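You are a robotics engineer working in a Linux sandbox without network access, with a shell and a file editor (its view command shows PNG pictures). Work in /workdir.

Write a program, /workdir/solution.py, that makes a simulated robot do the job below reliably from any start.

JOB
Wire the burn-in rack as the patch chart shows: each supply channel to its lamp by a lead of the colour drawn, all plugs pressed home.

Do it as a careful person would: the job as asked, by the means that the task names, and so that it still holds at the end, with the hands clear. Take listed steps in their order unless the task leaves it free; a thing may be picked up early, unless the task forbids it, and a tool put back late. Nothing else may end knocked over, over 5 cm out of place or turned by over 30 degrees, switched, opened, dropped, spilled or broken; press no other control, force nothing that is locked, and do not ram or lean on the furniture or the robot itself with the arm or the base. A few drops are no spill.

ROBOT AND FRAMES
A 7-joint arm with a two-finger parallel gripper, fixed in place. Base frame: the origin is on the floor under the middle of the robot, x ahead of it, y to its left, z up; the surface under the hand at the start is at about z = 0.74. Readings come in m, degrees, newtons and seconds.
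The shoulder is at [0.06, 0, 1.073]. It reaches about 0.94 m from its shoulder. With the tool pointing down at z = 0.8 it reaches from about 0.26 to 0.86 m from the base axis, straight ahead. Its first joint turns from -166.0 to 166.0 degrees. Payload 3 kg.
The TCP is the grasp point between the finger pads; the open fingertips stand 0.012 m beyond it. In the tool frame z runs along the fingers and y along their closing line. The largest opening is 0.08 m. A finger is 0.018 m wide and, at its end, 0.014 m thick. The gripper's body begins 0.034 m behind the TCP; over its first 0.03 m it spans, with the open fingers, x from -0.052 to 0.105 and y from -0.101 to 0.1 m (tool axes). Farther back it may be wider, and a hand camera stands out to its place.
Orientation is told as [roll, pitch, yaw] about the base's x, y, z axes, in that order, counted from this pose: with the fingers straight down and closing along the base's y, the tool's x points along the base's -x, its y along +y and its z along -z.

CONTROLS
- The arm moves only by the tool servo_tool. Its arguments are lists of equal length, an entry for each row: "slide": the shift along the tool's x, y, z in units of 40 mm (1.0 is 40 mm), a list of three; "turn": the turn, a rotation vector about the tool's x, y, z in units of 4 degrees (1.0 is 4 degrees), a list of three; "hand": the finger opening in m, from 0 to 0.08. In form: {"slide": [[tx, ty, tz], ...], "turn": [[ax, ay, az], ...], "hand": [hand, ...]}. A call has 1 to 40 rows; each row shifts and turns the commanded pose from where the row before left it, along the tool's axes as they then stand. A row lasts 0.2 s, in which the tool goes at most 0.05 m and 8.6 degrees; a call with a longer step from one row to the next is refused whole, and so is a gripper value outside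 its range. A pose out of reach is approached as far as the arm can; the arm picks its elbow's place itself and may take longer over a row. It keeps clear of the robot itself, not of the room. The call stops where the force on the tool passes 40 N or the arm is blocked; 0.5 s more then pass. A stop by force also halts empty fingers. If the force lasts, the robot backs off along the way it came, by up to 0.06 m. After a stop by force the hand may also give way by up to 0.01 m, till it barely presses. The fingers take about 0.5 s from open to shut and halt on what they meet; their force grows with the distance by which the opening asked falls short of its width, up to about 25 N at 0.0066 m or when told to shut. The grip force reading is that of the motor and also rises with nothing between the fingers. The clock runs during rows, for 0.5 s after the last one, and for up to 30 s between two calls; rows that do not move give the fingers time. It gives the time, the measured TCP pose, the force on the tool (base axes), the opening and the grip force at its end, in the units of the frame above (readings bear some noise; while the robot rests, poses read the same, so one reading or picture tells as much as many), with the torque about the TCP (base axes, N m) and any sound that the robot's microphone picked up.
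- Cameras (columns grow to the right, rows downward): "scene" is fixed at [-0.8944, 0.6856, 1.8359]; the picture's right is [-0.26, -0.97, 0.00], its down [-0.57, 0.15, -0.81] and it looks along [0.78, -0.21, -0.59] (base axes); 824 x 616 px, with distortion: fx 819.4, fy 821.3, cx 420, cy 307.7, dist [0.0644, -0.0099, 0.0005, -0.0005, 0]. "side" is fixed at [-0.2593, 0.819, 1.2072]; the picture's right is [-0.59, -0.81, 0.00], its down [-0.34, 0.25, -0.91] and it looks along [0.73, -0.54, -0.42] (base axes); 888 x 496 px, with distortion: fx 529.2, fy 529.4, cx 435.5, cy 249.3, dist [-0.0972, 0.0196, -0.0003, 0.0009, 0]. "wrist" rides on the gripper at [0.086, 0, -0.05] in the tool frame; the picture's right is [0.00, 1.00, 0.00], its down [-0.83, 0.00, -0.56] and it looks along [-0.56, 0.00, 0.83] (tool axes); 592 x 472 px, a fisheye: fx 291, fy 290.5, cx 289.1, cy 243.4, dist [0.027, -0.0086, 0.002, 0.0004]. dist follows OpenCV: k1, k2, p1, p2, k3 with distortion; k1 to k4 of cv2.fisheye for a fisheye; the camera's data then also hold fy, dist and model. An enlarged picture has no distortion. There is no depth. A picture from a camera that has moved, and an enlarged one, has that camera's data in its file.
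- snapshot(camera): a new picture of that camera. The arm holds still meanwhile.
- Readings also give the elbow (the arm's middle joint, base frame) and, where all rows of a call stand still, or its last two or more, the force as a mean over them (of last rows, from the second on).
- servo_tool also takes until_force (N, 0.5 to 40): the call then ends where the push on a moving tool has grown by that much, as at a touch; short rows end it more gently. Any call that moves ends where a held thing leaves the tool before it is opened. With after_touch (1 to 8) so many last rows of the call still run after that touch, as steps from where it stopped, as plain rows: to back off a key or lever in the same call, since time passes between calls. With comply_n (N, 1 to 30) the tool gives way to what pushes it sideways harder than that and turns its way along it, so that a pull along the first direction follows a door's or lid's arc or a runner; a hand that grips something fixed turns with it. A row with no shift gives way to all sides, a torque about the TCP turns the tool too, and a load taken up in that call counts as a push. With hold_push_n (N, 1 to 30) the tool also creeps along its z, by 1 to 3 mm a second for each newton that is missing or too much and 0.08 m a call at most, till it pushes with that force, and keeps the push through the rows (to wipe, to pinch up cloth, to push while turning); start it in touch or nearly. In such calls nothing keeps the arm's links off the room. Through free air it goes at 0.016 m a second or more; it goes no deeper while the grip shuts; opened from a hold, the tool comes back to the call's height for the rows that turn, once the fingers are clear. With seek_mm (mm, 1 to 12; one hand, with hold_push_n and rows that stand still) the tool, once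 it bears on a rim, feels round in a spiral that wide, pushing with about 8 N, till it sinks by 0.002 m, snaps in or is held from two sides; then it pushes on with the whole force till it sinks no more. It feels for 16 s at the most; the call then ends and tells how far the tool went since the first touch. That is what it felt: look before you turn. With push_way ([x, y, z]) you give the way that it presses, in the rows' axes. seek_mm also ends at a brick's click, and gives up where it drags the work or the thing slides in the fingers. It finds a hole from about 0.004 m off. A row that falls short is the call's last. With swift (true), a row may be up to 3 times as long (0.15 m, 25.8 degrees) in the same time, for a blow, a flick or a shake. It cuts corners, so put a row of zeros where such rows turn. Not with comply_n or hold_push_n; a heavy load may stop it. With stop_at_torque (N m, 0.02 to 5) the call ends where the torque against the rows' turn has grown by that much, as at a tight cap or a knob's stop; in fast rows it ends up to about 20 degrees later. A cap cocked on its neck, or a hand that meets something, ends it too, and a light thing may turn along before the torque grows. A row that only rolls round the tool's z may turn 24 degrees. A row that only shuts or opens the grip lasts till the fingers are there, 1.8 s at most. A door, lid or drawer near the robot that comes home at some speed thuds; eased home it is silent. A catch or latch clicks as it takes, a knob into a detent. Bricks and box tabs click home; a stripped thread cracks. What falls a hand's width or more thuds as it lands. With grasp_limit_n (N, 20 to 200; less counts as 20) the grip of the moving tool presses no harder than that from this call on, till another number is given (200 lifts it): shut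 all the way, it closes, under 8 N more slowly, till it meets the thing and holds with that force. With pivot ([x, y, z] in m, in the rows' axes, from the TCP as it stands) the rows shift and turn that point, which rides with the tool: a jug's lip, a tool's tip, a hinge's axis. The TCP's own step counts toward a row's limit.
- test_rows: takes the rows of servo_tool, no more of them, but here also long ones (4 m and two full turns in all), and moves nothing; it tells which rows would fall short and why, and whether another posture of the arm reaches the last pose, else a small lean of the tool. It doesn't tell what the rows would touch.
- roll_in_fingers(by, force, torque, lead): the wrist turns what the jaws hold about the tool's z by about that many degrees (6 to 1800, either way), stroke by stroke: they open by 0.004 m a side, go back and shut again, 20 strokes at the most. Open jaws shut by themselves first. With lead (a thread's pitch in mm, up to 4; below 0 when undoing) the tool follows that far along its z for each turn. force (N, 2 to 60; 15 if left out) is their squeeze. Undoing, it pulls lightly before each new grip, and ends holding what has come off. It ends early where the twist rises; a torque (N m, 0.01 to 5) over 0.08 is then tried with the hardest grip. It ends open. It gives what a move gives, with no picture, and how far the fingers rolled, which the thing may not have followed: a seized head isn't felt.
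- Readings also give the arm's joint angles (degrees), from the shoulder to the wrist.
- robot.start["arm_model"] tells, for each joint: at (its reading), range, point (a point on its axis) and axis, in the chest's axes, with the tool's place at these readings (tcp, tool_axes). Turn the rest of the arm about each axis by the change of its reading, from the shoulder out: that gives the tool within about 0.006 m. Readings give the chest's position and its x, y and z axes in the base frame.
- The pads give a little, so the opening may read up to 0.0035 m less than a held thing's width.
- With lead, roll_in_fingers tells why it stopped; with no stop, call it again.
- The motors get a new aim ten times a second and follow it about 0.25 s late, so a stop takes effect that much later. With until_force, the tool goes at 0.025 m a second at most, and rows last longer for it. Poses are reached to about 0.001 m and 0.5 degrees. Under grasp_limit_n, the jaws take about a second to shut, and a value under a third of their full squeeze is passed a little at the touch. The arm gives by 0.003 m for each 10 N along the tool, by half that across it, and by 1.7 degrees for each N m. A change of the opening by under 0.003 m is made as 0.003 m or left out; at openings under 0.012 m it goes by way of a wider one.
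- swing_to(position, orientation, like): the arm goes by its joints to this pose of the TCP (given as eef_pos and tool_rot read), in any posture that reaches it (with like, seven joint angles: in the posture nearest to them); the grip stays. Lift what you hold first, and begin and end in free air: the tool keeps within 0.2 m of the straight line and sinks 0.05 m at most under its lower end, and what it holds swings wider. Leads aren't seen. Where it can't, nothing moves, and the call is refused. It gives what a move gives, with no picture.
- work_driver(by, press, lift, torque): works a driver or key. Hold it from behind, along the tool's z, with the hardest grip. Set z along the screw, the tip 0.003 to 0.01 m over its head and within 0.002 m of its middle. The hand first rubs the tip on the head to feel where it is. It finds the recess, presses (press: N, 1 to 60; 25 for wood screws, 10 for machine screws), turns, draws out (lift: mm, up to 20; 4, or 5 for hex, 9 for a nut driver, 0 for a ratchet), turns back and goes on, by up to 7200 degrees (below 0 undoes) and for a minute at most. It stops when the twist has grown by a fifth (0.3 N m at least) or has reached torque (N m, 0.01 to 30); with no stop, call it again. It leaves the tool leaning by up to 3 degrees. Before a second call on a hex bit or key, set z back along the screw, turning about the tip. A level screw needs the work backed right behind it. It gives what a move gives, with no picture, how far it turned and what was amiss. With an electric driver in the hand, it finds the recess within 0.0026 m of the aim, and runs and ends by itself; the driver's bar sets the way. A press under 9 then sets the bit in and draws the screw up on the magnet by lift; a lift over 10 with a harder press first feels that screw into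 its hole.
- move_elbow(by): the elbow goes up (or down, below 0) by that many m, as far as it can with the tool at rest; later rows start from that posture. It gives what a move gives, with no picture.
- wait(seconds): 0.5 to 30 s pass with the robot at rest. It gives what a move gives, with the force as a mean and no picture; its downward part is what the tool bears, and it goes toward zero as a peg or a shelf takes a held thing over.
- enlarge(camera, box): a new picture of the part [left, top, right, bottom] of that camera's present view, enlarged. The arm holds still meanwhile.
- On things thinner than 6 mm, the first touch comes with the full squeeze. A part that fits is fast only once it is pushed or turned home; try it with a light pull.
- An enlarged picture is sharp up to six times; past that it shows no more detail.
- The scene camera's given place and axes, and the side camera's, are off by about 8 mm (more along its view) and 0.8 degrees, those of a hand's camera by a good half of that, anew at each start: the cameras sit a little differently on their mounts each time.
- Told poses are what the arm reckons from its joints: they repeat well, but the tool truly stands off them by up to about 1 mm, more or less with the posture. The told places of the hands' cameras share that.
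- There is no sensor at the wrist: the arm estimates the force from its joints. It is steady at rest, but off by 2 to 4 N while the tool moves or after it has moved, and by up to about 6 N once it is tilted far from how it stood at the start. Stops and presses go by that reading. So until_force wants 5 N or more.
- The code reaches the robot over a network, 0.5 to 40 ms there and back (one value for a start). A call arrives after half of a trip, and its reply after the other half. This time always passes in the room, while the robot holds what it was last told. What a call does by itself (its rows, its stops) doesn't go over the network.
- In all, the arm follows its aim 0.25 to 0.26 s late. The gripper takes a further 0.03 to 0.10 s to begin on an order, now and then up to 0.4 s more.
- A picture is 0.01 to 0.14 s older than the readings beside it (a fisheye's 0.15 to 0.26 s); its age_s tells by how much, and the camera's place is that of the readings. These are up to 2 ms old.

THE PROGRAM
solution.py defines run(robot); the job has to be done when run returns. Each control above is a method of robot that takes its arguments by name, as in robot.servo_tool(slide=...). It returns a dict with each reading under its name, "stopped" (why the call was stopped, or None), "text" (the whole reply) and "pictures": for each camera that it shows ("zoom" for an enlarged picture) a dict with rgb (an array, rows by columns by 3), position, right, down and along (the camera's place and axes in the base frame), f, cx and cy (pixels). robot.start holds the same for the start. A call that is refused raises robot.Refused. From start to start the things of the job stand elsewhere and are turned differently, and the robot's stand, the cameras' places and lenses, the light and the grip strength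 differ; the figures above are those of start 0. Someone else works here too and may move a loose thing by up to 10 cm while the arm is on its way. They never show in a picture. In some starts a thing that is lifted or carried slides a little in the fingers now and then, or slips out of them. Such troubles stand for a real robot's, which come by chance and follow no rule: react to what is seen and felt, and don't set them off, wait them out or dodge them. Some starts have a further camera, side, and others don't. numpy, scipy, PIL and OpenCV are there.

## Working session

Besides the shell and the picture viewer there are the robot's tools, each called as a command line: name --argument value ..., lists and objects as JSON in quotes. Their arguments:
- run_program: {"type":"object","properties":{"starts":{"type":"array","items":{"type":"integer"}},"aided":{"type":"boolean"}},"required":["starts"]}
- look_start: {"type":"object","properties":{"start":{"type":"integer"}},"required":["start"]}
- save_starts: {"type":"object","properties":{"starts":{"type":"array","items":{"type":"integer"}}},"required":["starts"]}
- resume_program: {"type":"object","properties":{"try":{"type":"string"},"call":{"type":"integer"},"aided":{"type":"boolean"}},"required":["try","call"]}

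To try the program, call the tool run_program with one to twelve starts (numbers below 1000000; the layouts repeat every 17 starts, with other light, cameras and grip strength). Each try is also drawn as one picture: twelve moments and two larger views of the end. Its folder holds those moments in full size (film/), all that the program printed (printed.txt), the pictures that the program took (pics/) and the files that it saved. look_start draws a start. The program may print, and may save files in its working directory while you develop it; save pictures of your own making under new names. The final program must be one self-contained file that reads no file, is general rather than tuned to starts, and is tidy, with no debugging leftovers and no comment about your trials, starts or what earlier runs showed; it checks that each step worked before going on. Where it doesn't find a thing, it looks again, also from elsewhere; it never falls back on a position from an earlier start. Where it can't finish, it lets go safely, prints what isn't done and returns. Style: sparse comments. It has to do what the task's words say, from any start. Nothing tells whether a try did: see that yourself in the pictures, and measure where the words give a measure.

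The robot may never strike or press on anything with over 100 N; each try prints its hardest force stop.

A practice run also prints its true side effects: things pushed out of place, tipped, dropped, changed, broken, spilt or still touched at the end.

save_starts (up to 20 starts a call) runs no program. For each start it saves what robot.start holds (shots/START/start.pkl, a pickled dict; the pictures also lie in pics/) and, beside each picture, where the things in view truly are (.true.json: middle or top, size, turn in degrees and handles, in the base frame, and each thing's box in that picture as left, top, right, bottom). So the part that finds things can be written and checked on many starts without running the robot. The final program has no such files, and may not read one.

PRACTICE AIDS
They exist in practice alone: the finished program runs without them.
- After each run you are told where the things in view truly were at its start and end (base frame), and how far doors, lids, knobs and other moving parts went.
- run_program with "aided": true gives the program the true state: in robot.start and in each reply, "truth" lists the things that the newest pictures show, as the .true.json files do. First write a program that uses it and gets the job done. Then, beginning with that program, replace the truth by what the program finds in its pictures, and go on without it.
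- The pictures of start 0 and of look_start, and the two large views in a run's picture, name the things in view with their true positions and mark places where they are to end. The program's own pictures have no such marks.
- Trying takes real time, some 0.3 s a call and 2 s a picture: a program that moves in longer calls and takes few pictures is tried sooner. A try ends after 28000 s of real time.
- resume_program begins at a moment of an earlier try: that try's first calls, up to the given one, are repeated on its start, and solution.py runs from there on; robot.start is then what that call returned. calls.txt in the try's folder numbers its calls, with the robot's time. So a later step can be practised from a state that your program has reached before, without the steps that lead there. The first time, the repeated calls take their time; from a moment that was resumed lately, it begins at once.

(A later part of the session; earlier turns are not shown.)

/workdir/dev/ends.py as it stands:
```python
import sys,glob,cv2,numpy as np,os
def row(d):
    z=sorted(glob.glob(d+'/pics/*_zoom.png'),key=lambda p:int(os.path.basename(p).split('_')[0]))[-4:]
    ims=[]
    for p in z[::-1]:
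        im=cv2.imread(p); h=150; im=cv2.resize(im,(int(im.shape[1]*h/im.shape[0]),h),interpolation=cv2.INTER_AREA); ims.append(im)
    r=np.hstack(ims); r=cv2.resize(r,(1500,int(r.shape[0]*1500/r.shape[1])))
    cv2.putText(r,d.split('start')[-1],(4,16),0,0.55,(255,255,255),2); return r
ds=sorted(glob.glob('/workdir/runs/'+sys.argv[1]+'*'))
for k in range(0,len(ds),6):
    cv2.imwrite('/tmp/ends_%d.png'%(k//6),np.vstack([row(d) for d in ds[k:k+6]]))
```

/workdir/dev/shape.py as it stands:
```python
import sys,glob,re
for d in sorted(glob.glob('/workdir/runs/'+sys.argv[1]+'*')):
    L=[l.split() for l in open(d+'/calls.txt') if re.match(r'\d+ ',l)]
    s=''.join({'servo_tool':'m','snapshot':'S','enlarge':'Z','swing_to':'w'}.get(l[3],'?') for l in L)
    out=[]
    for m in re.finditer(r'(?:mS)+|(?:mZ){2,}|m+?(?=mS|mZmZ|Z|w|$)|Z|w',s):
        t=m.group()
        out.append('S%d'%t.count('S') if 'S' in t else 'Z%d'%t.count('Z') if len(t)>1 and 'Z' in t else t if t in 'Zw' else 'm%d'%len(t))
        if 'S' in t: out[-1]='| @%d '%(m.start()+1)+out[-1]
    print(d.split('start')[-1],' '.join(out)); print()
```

```bash
cd /workdir; for d in runs/019_*; do echo "== $d: $(cat $d/printed.txt | head -5 | cut -c1-300)"; done; python dev/shape.py 019; python dev/ends.py 019
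```

```text
== runs/019_start177913: 
== runs/019_start202959: 
== runs/019_start365871: 
== runs/019_start433987: 
== runs/019_start531205: 
== runs/019_start688330: 
== runs/019_start770442: 
== runs/019_start853208: 
== runs/019_start920016: 
== runs/019_start966550: 
177913 | @1 S10 Z4 | @29 S3 w | @36 S4 m6 Z m8 | @59 S7 m6 Z m7 | @87 S7 m6 Z m7 | @115 S7 m6 Z m7 | @143 S7 m6 Z m7 | @171 S7 m6 Z m7 | @199 S7 m6 Z m7 | @227 S7 m6 Z m3 Z m3 Z m4 Z m7 | @268 S7 m7 Z m7 | @297 S7 m6 Z m7 | @325 S7 m6 Z m7 | @353 S7 m8 Z m7 | @383 S3 Z4 m1

202959 | @1 S10 Z4 | @29 S3 w | @36 S4 m6 Z m7 | @58 S7 m6 Z m7 | @86 S7 m6 Z m7 | @114 S7 m6 Z m8 | @143 S7 m6 Z m7 | @171 S7 m6 Z m7 | @199 S7 m7 Z m7 | @228 S7 m6 Z m7 | @256 S7 m6 Z m7 | @284 S7 m6 Z m7 | @312 S7 m6 Z m7 | @340 S7 m6 Z m8 | @369 S3 Z4 m1

365871 | @1 S10 Z4 | @29 S3 w | @36 S4 m6 Z m7 | @58 S7 m6 Z m7 | @86 S7 m7 Z m7 | @115 S14 m6 Z m7 | @157 S14 m6 Z m7 | @199 S14 m6 Z m7 | @241 S14 m6 Z m7 | @283 S14 m6 Z m7 | @325 S14 m6 Z m7 | @367 S14 m7 Z m5 | @408 S7 m6 Z m7 | @436 S7 m6 Z m7 | @464 S7 m6 Z m7 | @492 S3 Z4 m1

433987 | @1 S10 Z4 | @29 S3 w | @36 S4 m6 Z m7 | @58 S7 m6 Z m7 | @86 S7 m7 Z m7 | @115 S7 m6 Z m7 | @143 S7 m6 Z m7 | @171 S7 m6 Z m7 | @199 S7 m6 Z m7 | @227 S7 m6 Z m7 | @255 S7 m6 Z m7 | @283 S7 m6 Z m7 | @311 S7 m6 Z m7 | @339 S7 m8 Z m7 | @369 S3 Z4 m1

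531205 | @1 S10 Z4 | @29 S3 w | @36 S4 m6 Z m8 | @59 S7 m6 Z m8 | @88 S7 m6 Z m7 | @116 S7 m6 Z m7 | @144 S7 m6 Z m8 | @173 S7 m8 Z m7 | @203 S7 m6 Z m8 | @232 S7 m6 Z m7 | @260 S7 m6 Z m7 | @288 S7 m6 Z m7 | @316 S7 m7 Z m7 | @345 S7 m7 | @366 S7 m7 Z m7 | @395 S3 Z4 m1

688330 | @1 S10 Z4 | @29 S3 w | @36 S11 m6 Z m7 | @72 S7 m7 Z m7 | @101 S7 m6 Z m7 | @129 S7 m6 Z m7 | @157 S7 m6 Z m7 | @185 S7 m6 Z m7 | @213 S7 m6 Z m7 | @241 S7 m6 Z m7 | @269 S7 m6 Z m8 | @298 S7 m7 | @319 S7 m6 Z m7 | @347 S7 m6 Z m7 | @375 S7 m6 Z m7 | @403 S3 Z4 m1

770442 | @1 S10 Z4 | @29 S3 w | @36 S4 m6 Z m8 | @59 S7 m6 Z m7 | @87 S7 m6 Z m7 | @115 S7 m7 Z m7 | @144 S7 m6 Z m7 | @172 S7 m6 Z m7 | @200 S7 m6 Z m7 | @228 S7 m6 Z m7 | @256 S7 m6 Z m7 | @284 S7 m6 Z m7 | @312 S7 m8 Z m7 | @342 S7 m6 Z m8 | @371 S3 Z4 m1

853208 | @1 S10 Z4 | @29 S3 w | @36 S4 m6 Z m7 | @58 S7 m6 Z m8 | @87 S7 m6 Z m7 | @115 S7 m6 Z m7 | @143 S7 m6 Z m7 | @171 S7 m6 Z m7 | @199 S7 m6 Z m7 | @227 S7 m6 Z m7 | @255 S7 m6 Z m7 | @283 S7 m6 Z m3 Z m7 | @315 S7 m6 Z m7 | @343 S7 m6 Z m7 | @371 S3 Z4 m11 | @396 S3 Z4 m1

920016 | @1 S10 Z4 | @29 S3 w | @36 S4 m6 Z m7 | @58 S7 m6 Z m7 | @86 S7 m6 Z m7 | @114 S7 m6 Z m7 | @142 S7 m6 Z m7 | @170 S7 m6 Z m7 | @198 S7 m6 Z m7 | @226 S7 m6 Z m7 | @254 S7 m7 Z m7 | @283 S7 m6 Z m7 | @311 S7 m6 Z m7 | @339 S7 m6 Z m7 | @367 S3 Z4 m1

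966550 | @1 S10 Z4 | @29 S3 w | @36 S4 m6 Z m7 | @58 S7 m6 Z m7 | @86 S7 m6 Z m7 | @114 S7 m6 Z m7 | @142 S7 m6 Z m7 | @170 S7 m6 Z m7 | @198 S7 m6 Z m8 | @227 S7 m6 Z m7 | @255 S7 m6 Z m7 | @283 S7 m6 Z m7 | @311 S7 m8 Z m8 | @342 S7 m6 Z m7 | @370 S3 Z4 m1
```

View /tmp/ends_0.png

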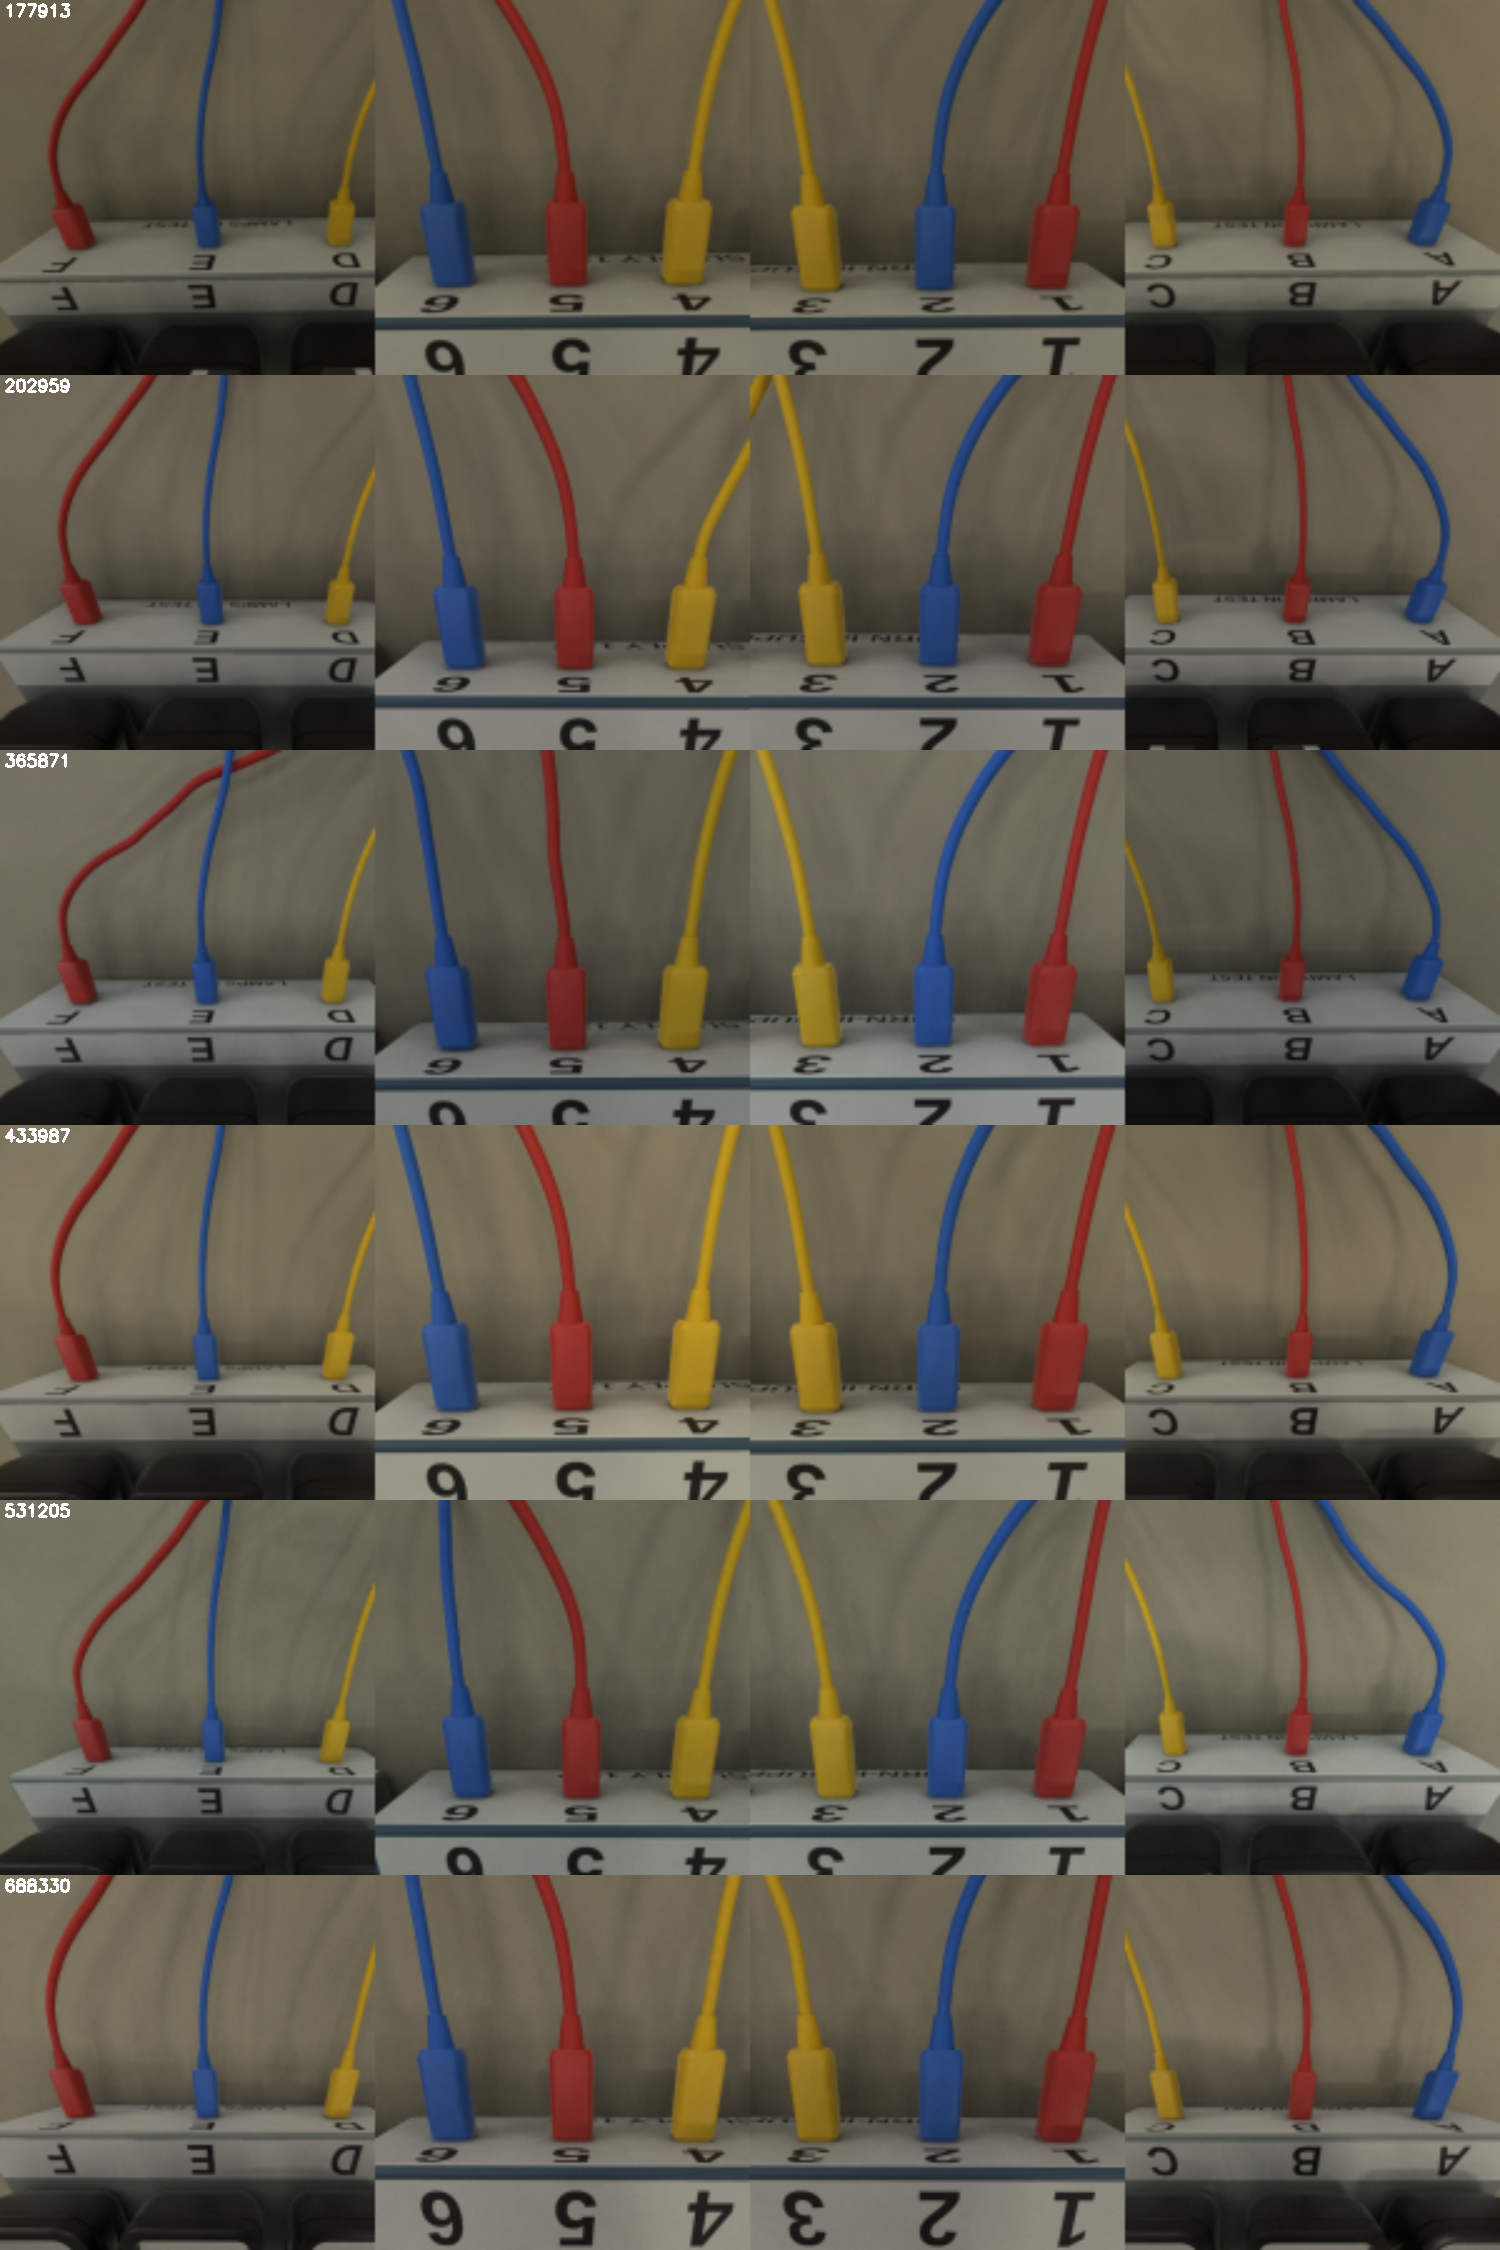

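View /tmp/ends_1.png

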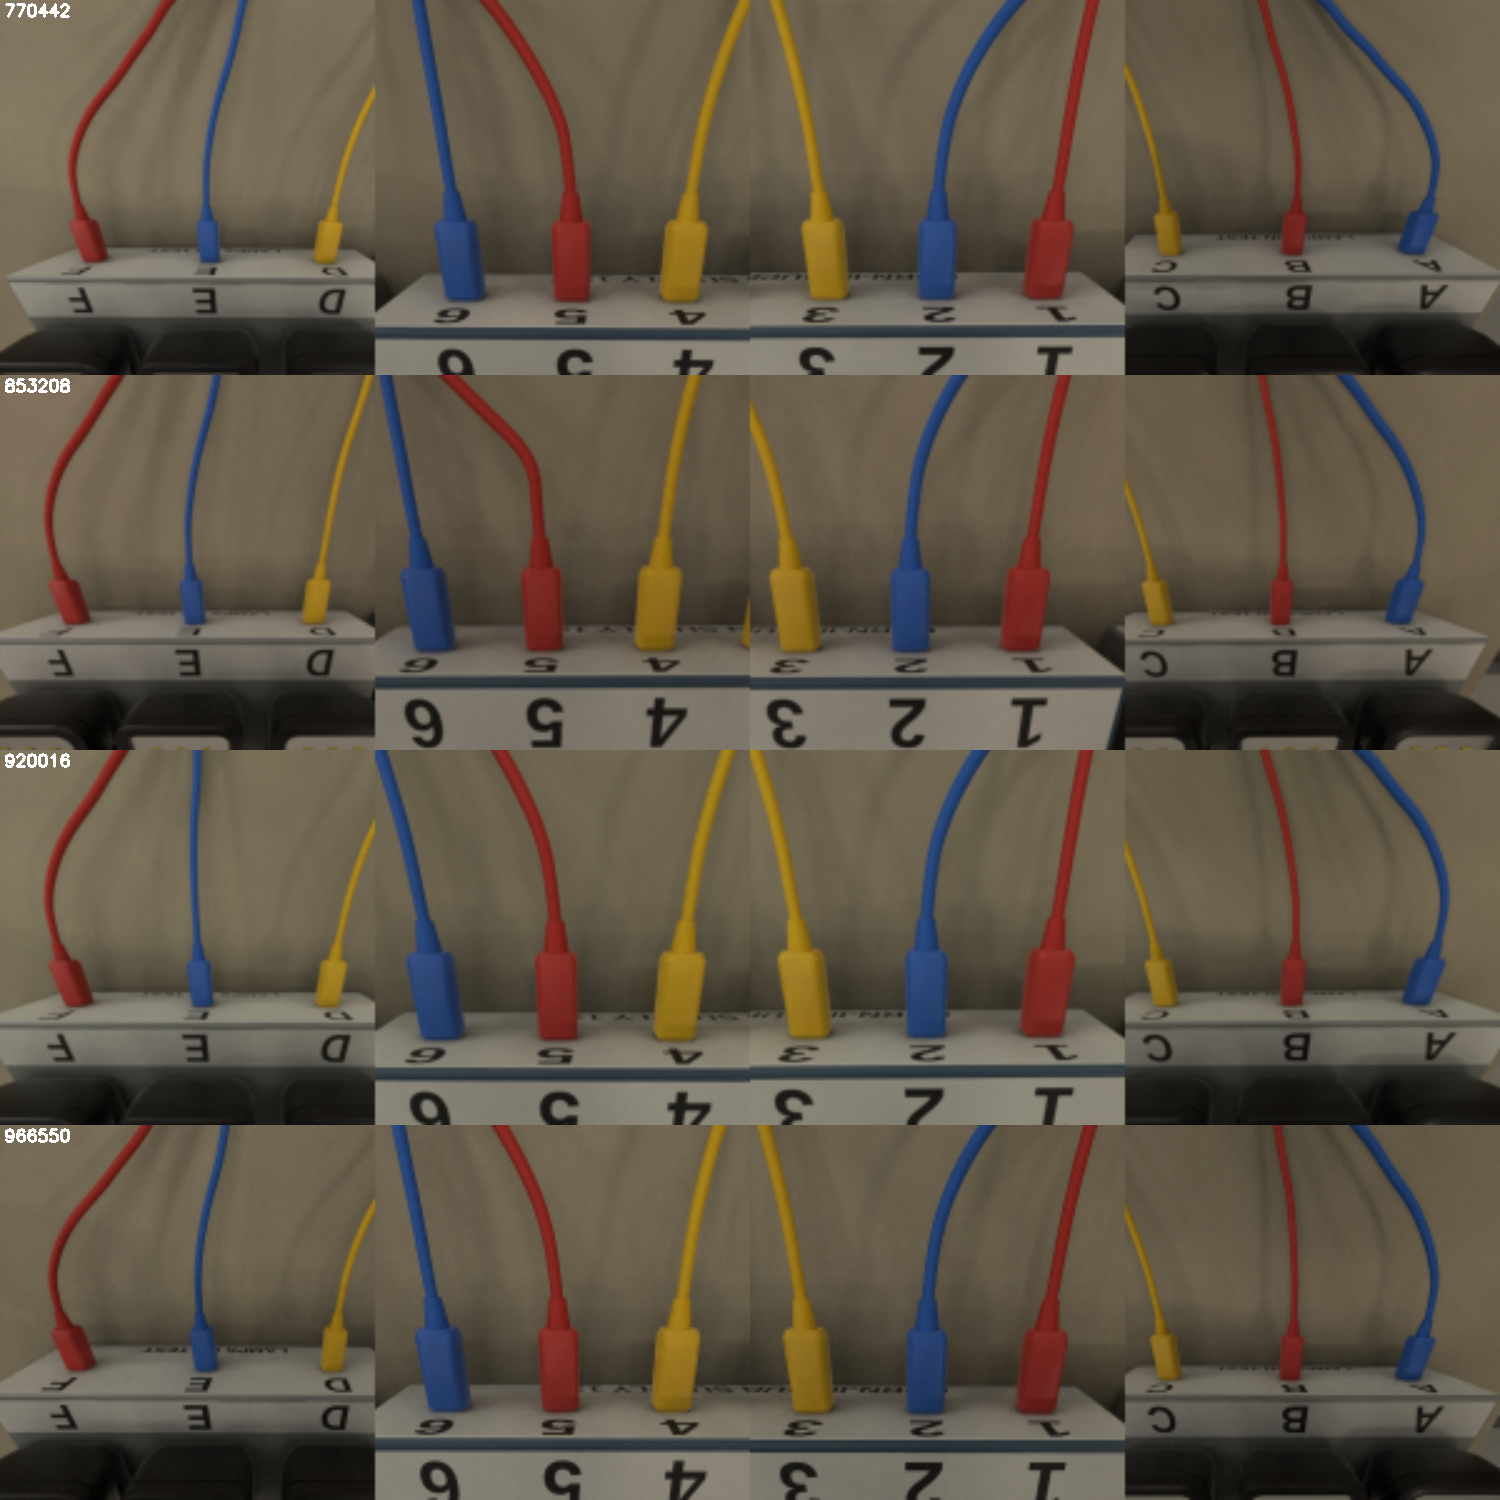

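View /workdir/runs/019_start365871/film.png

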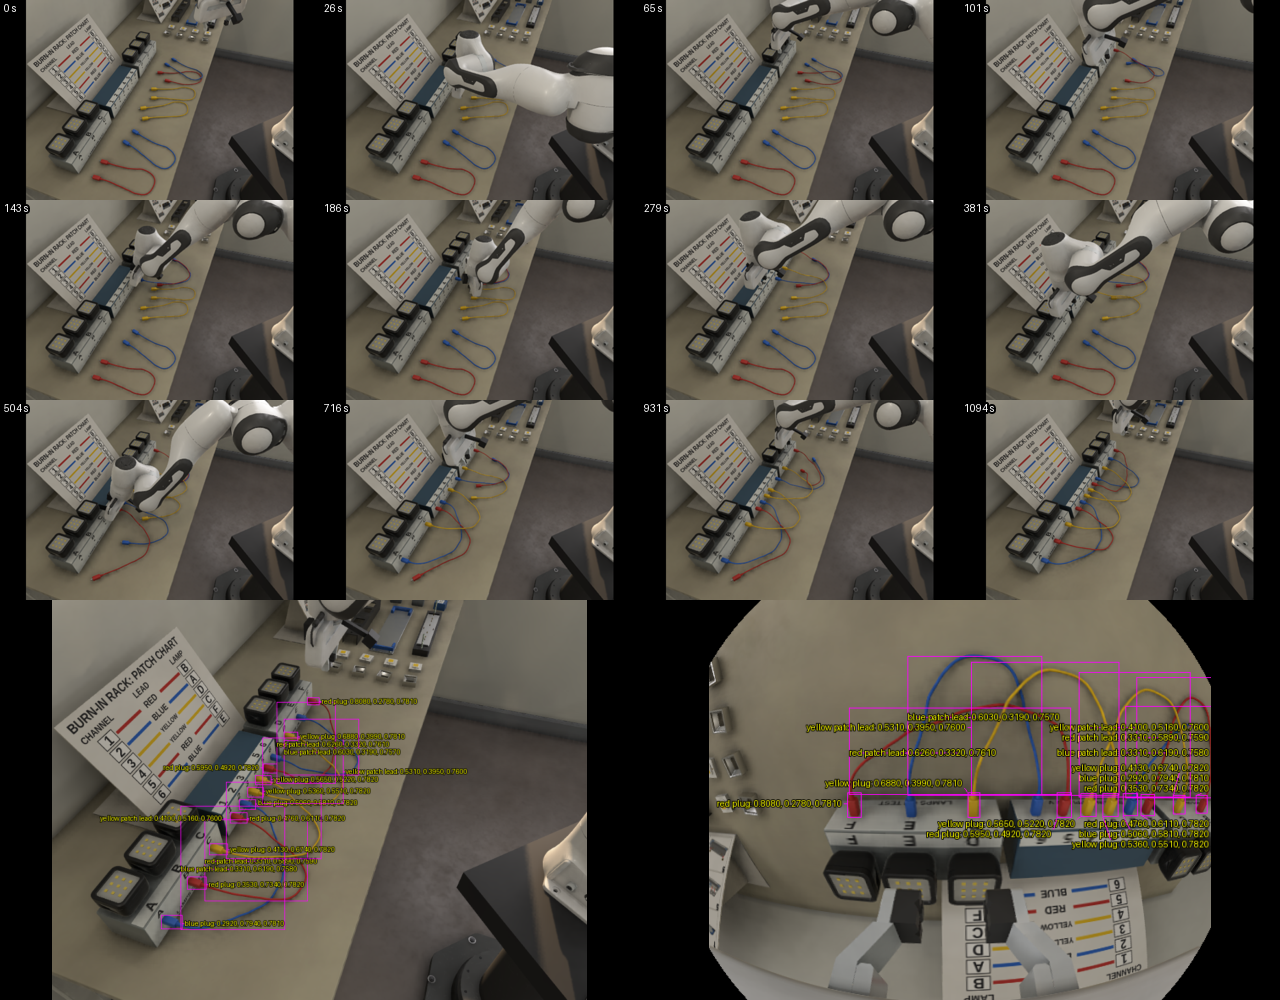

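```bash
cd /workdir; cat > dev/ev.py <<'EOF'
import sys,glob,cv2,numpy as np,os,re
def pics(d):
    L=[l.split() for l in open(d+'/calls.txt') if re.match(r'\d+ ',l)]
    calls=[int(l[0]) for l in L if l[3] in('snapshot','enlarge')]
    P=sorted([p for p in glob.glob(d+'/pics/*.png') if not os.path.basename(p).startswith('000')],key=lambda p:int(os.path.basename(p).split('_')[0]))
    assert len(P)==len(calls),(len(P),len(calls))
    return dict(zip(calls,P))
def strip(start,calls,h=300):
    d=glob.glob('/workdir/runs/01[89]_start%s'%start)[0]; P=pics(d); out=[]
    for c in calls:
        k=min(P,key=lambda x:abs(x-c)); im=cv2.imread(P[k]); im=cv2.resize(im,(376,h),interpolation=cv2.INTER_AREA)
        cv2.putText(im,'%s #%d'%(start,k),(4,16),0,0.55,(255,255,255),2); out.append(im)
    while len(out)<4: out.append(np.zeros_like(out[0]))
    return np.hstack(out)
if __name__=='__main__':
    rows=[strip(a.split(':')[0],[int(x) for x in a.split(':')[1].split(',')]) for a in sys.argv[2:]]
    cv2.imwrite(sys.argv[1],np.vstack(rows))
EOF
python dev/ev.py /tmp/ev1.png 365871:116,394,402,411 177913:247,251,255,260 853208:303,307,378,403 639532:330,334 814715:79,83
python dev/ev.py /tmp/ev2.png 454834:360,372,393,415 241553:302,312,323,333 688330:301,311,322,332 605903:348,358,369,379 531205:348,358,369,379
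```

```text
(no output)
```

View /tmp/ev1.png

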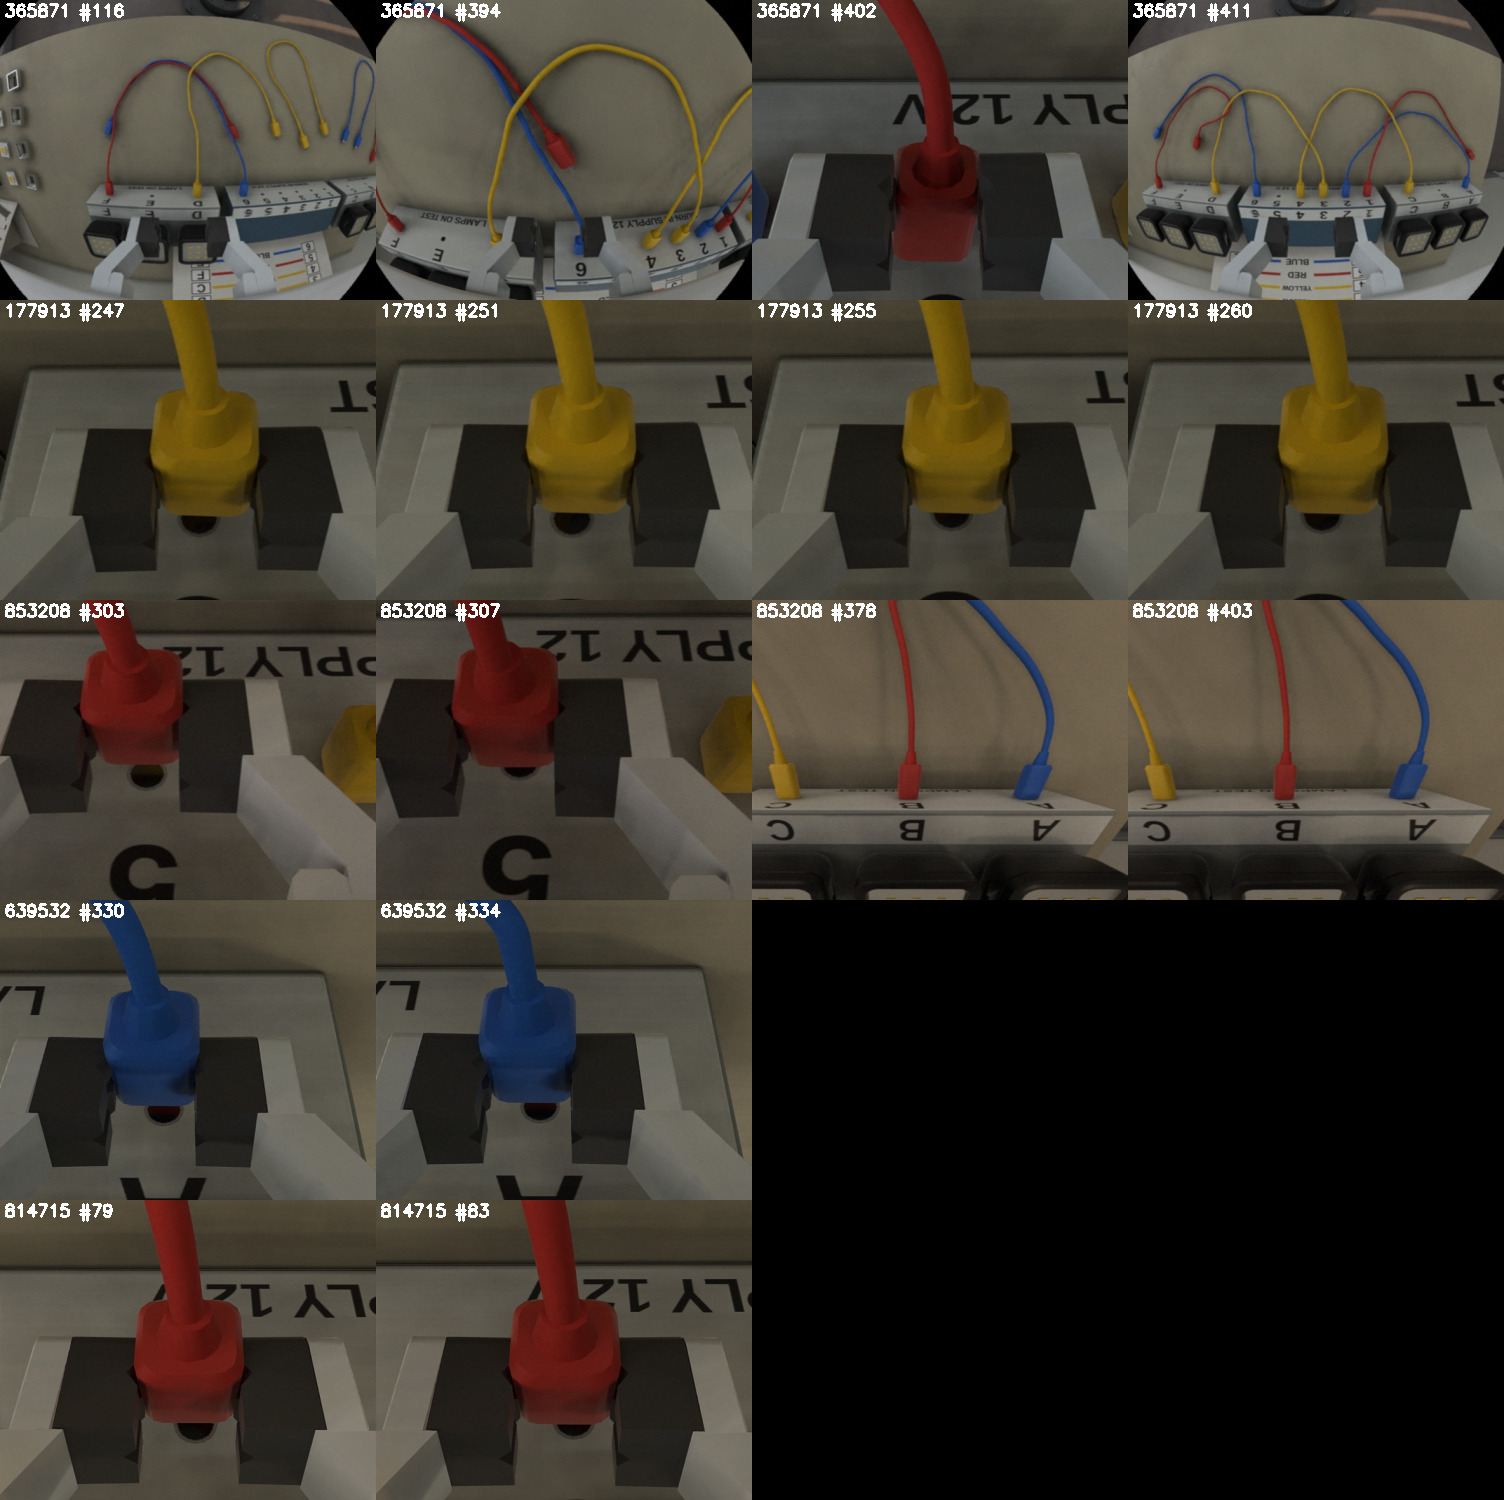

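View /tmp/ev2.png

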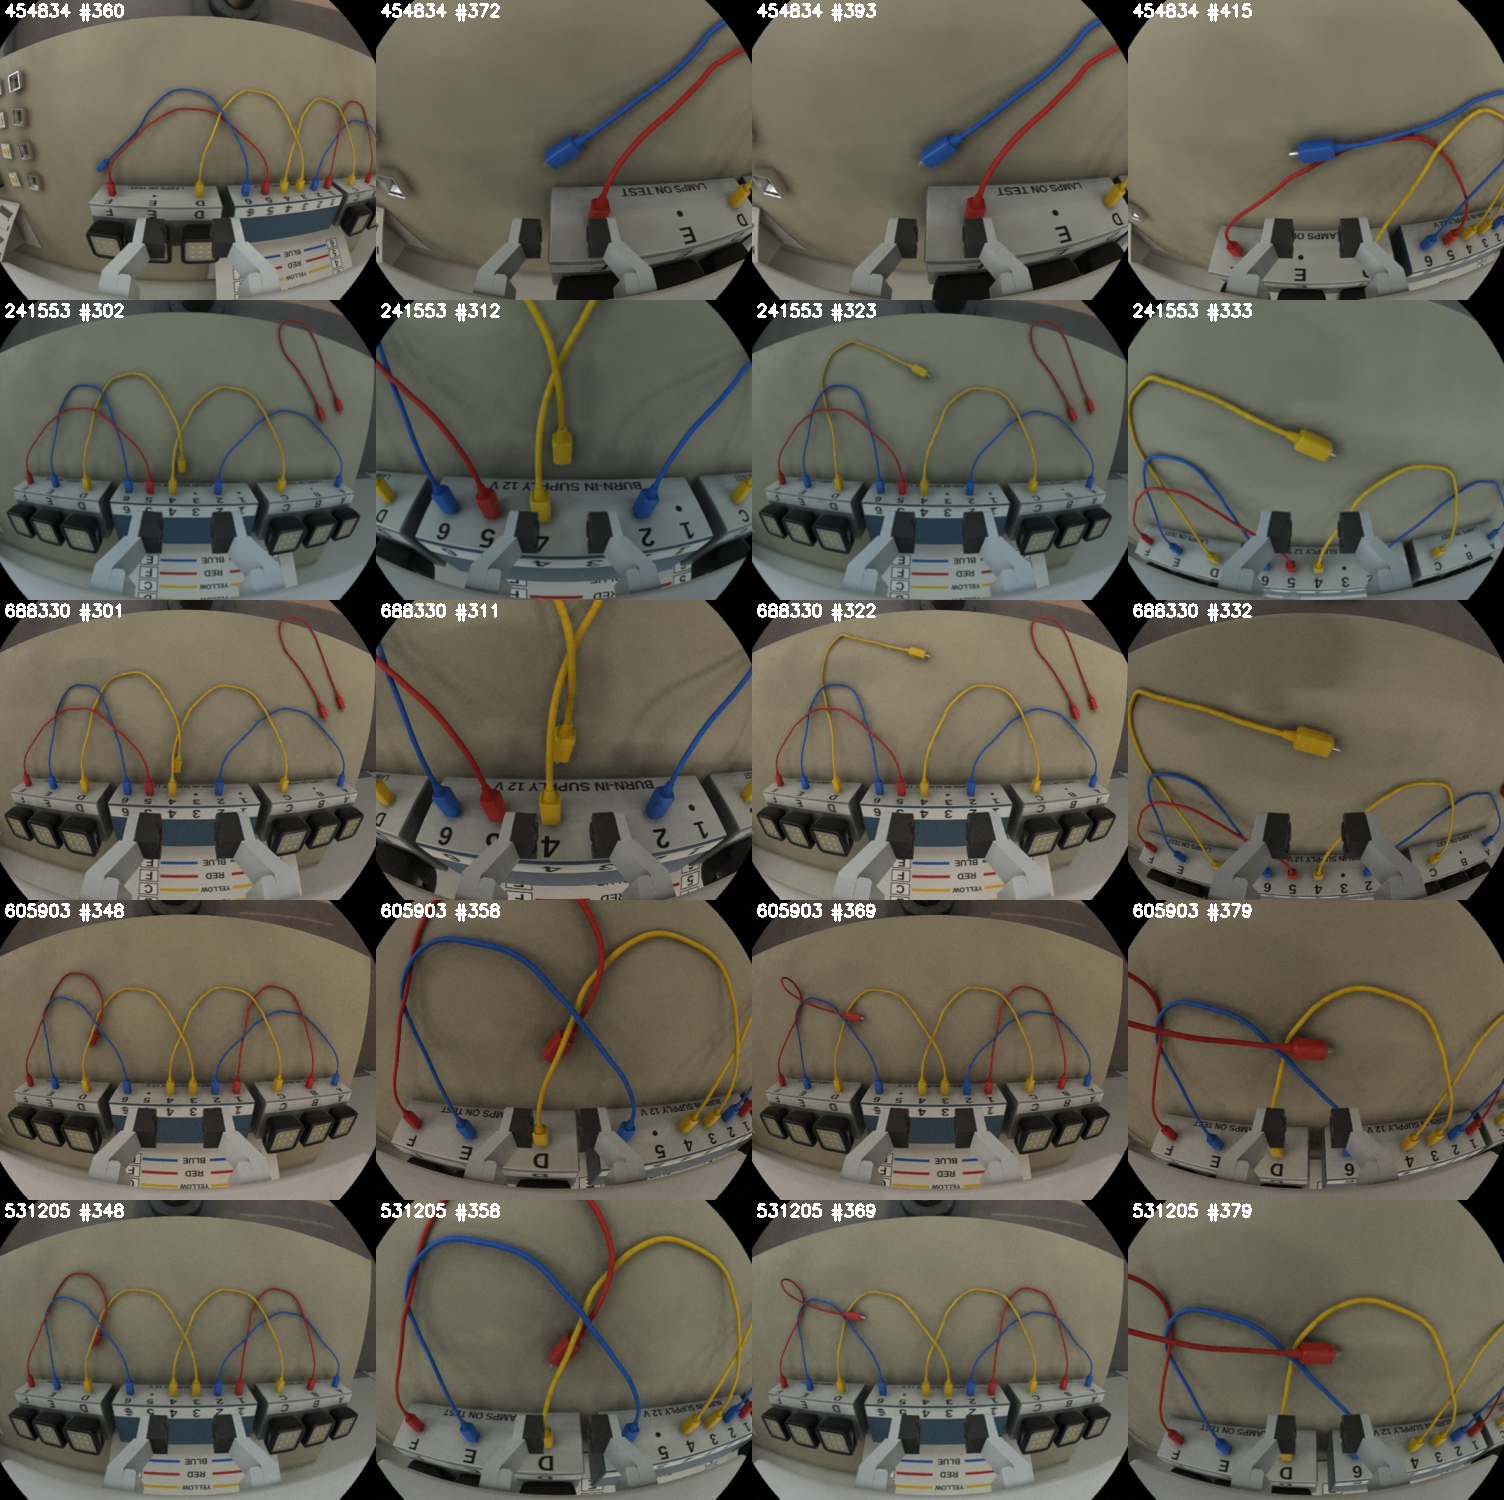

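```bash
cd /workdir; for d in runs/018_* runs/019_*; do cmp -s solution.py $d/solution.py && echo same || echo "DIFFERS $d"; done | sort | uniq -c; grep -nci "dbg\|truth\|open(\|pickle" solution.py; wc -l solution.py
```

```text
     22 same
0
1468 solution.py
```

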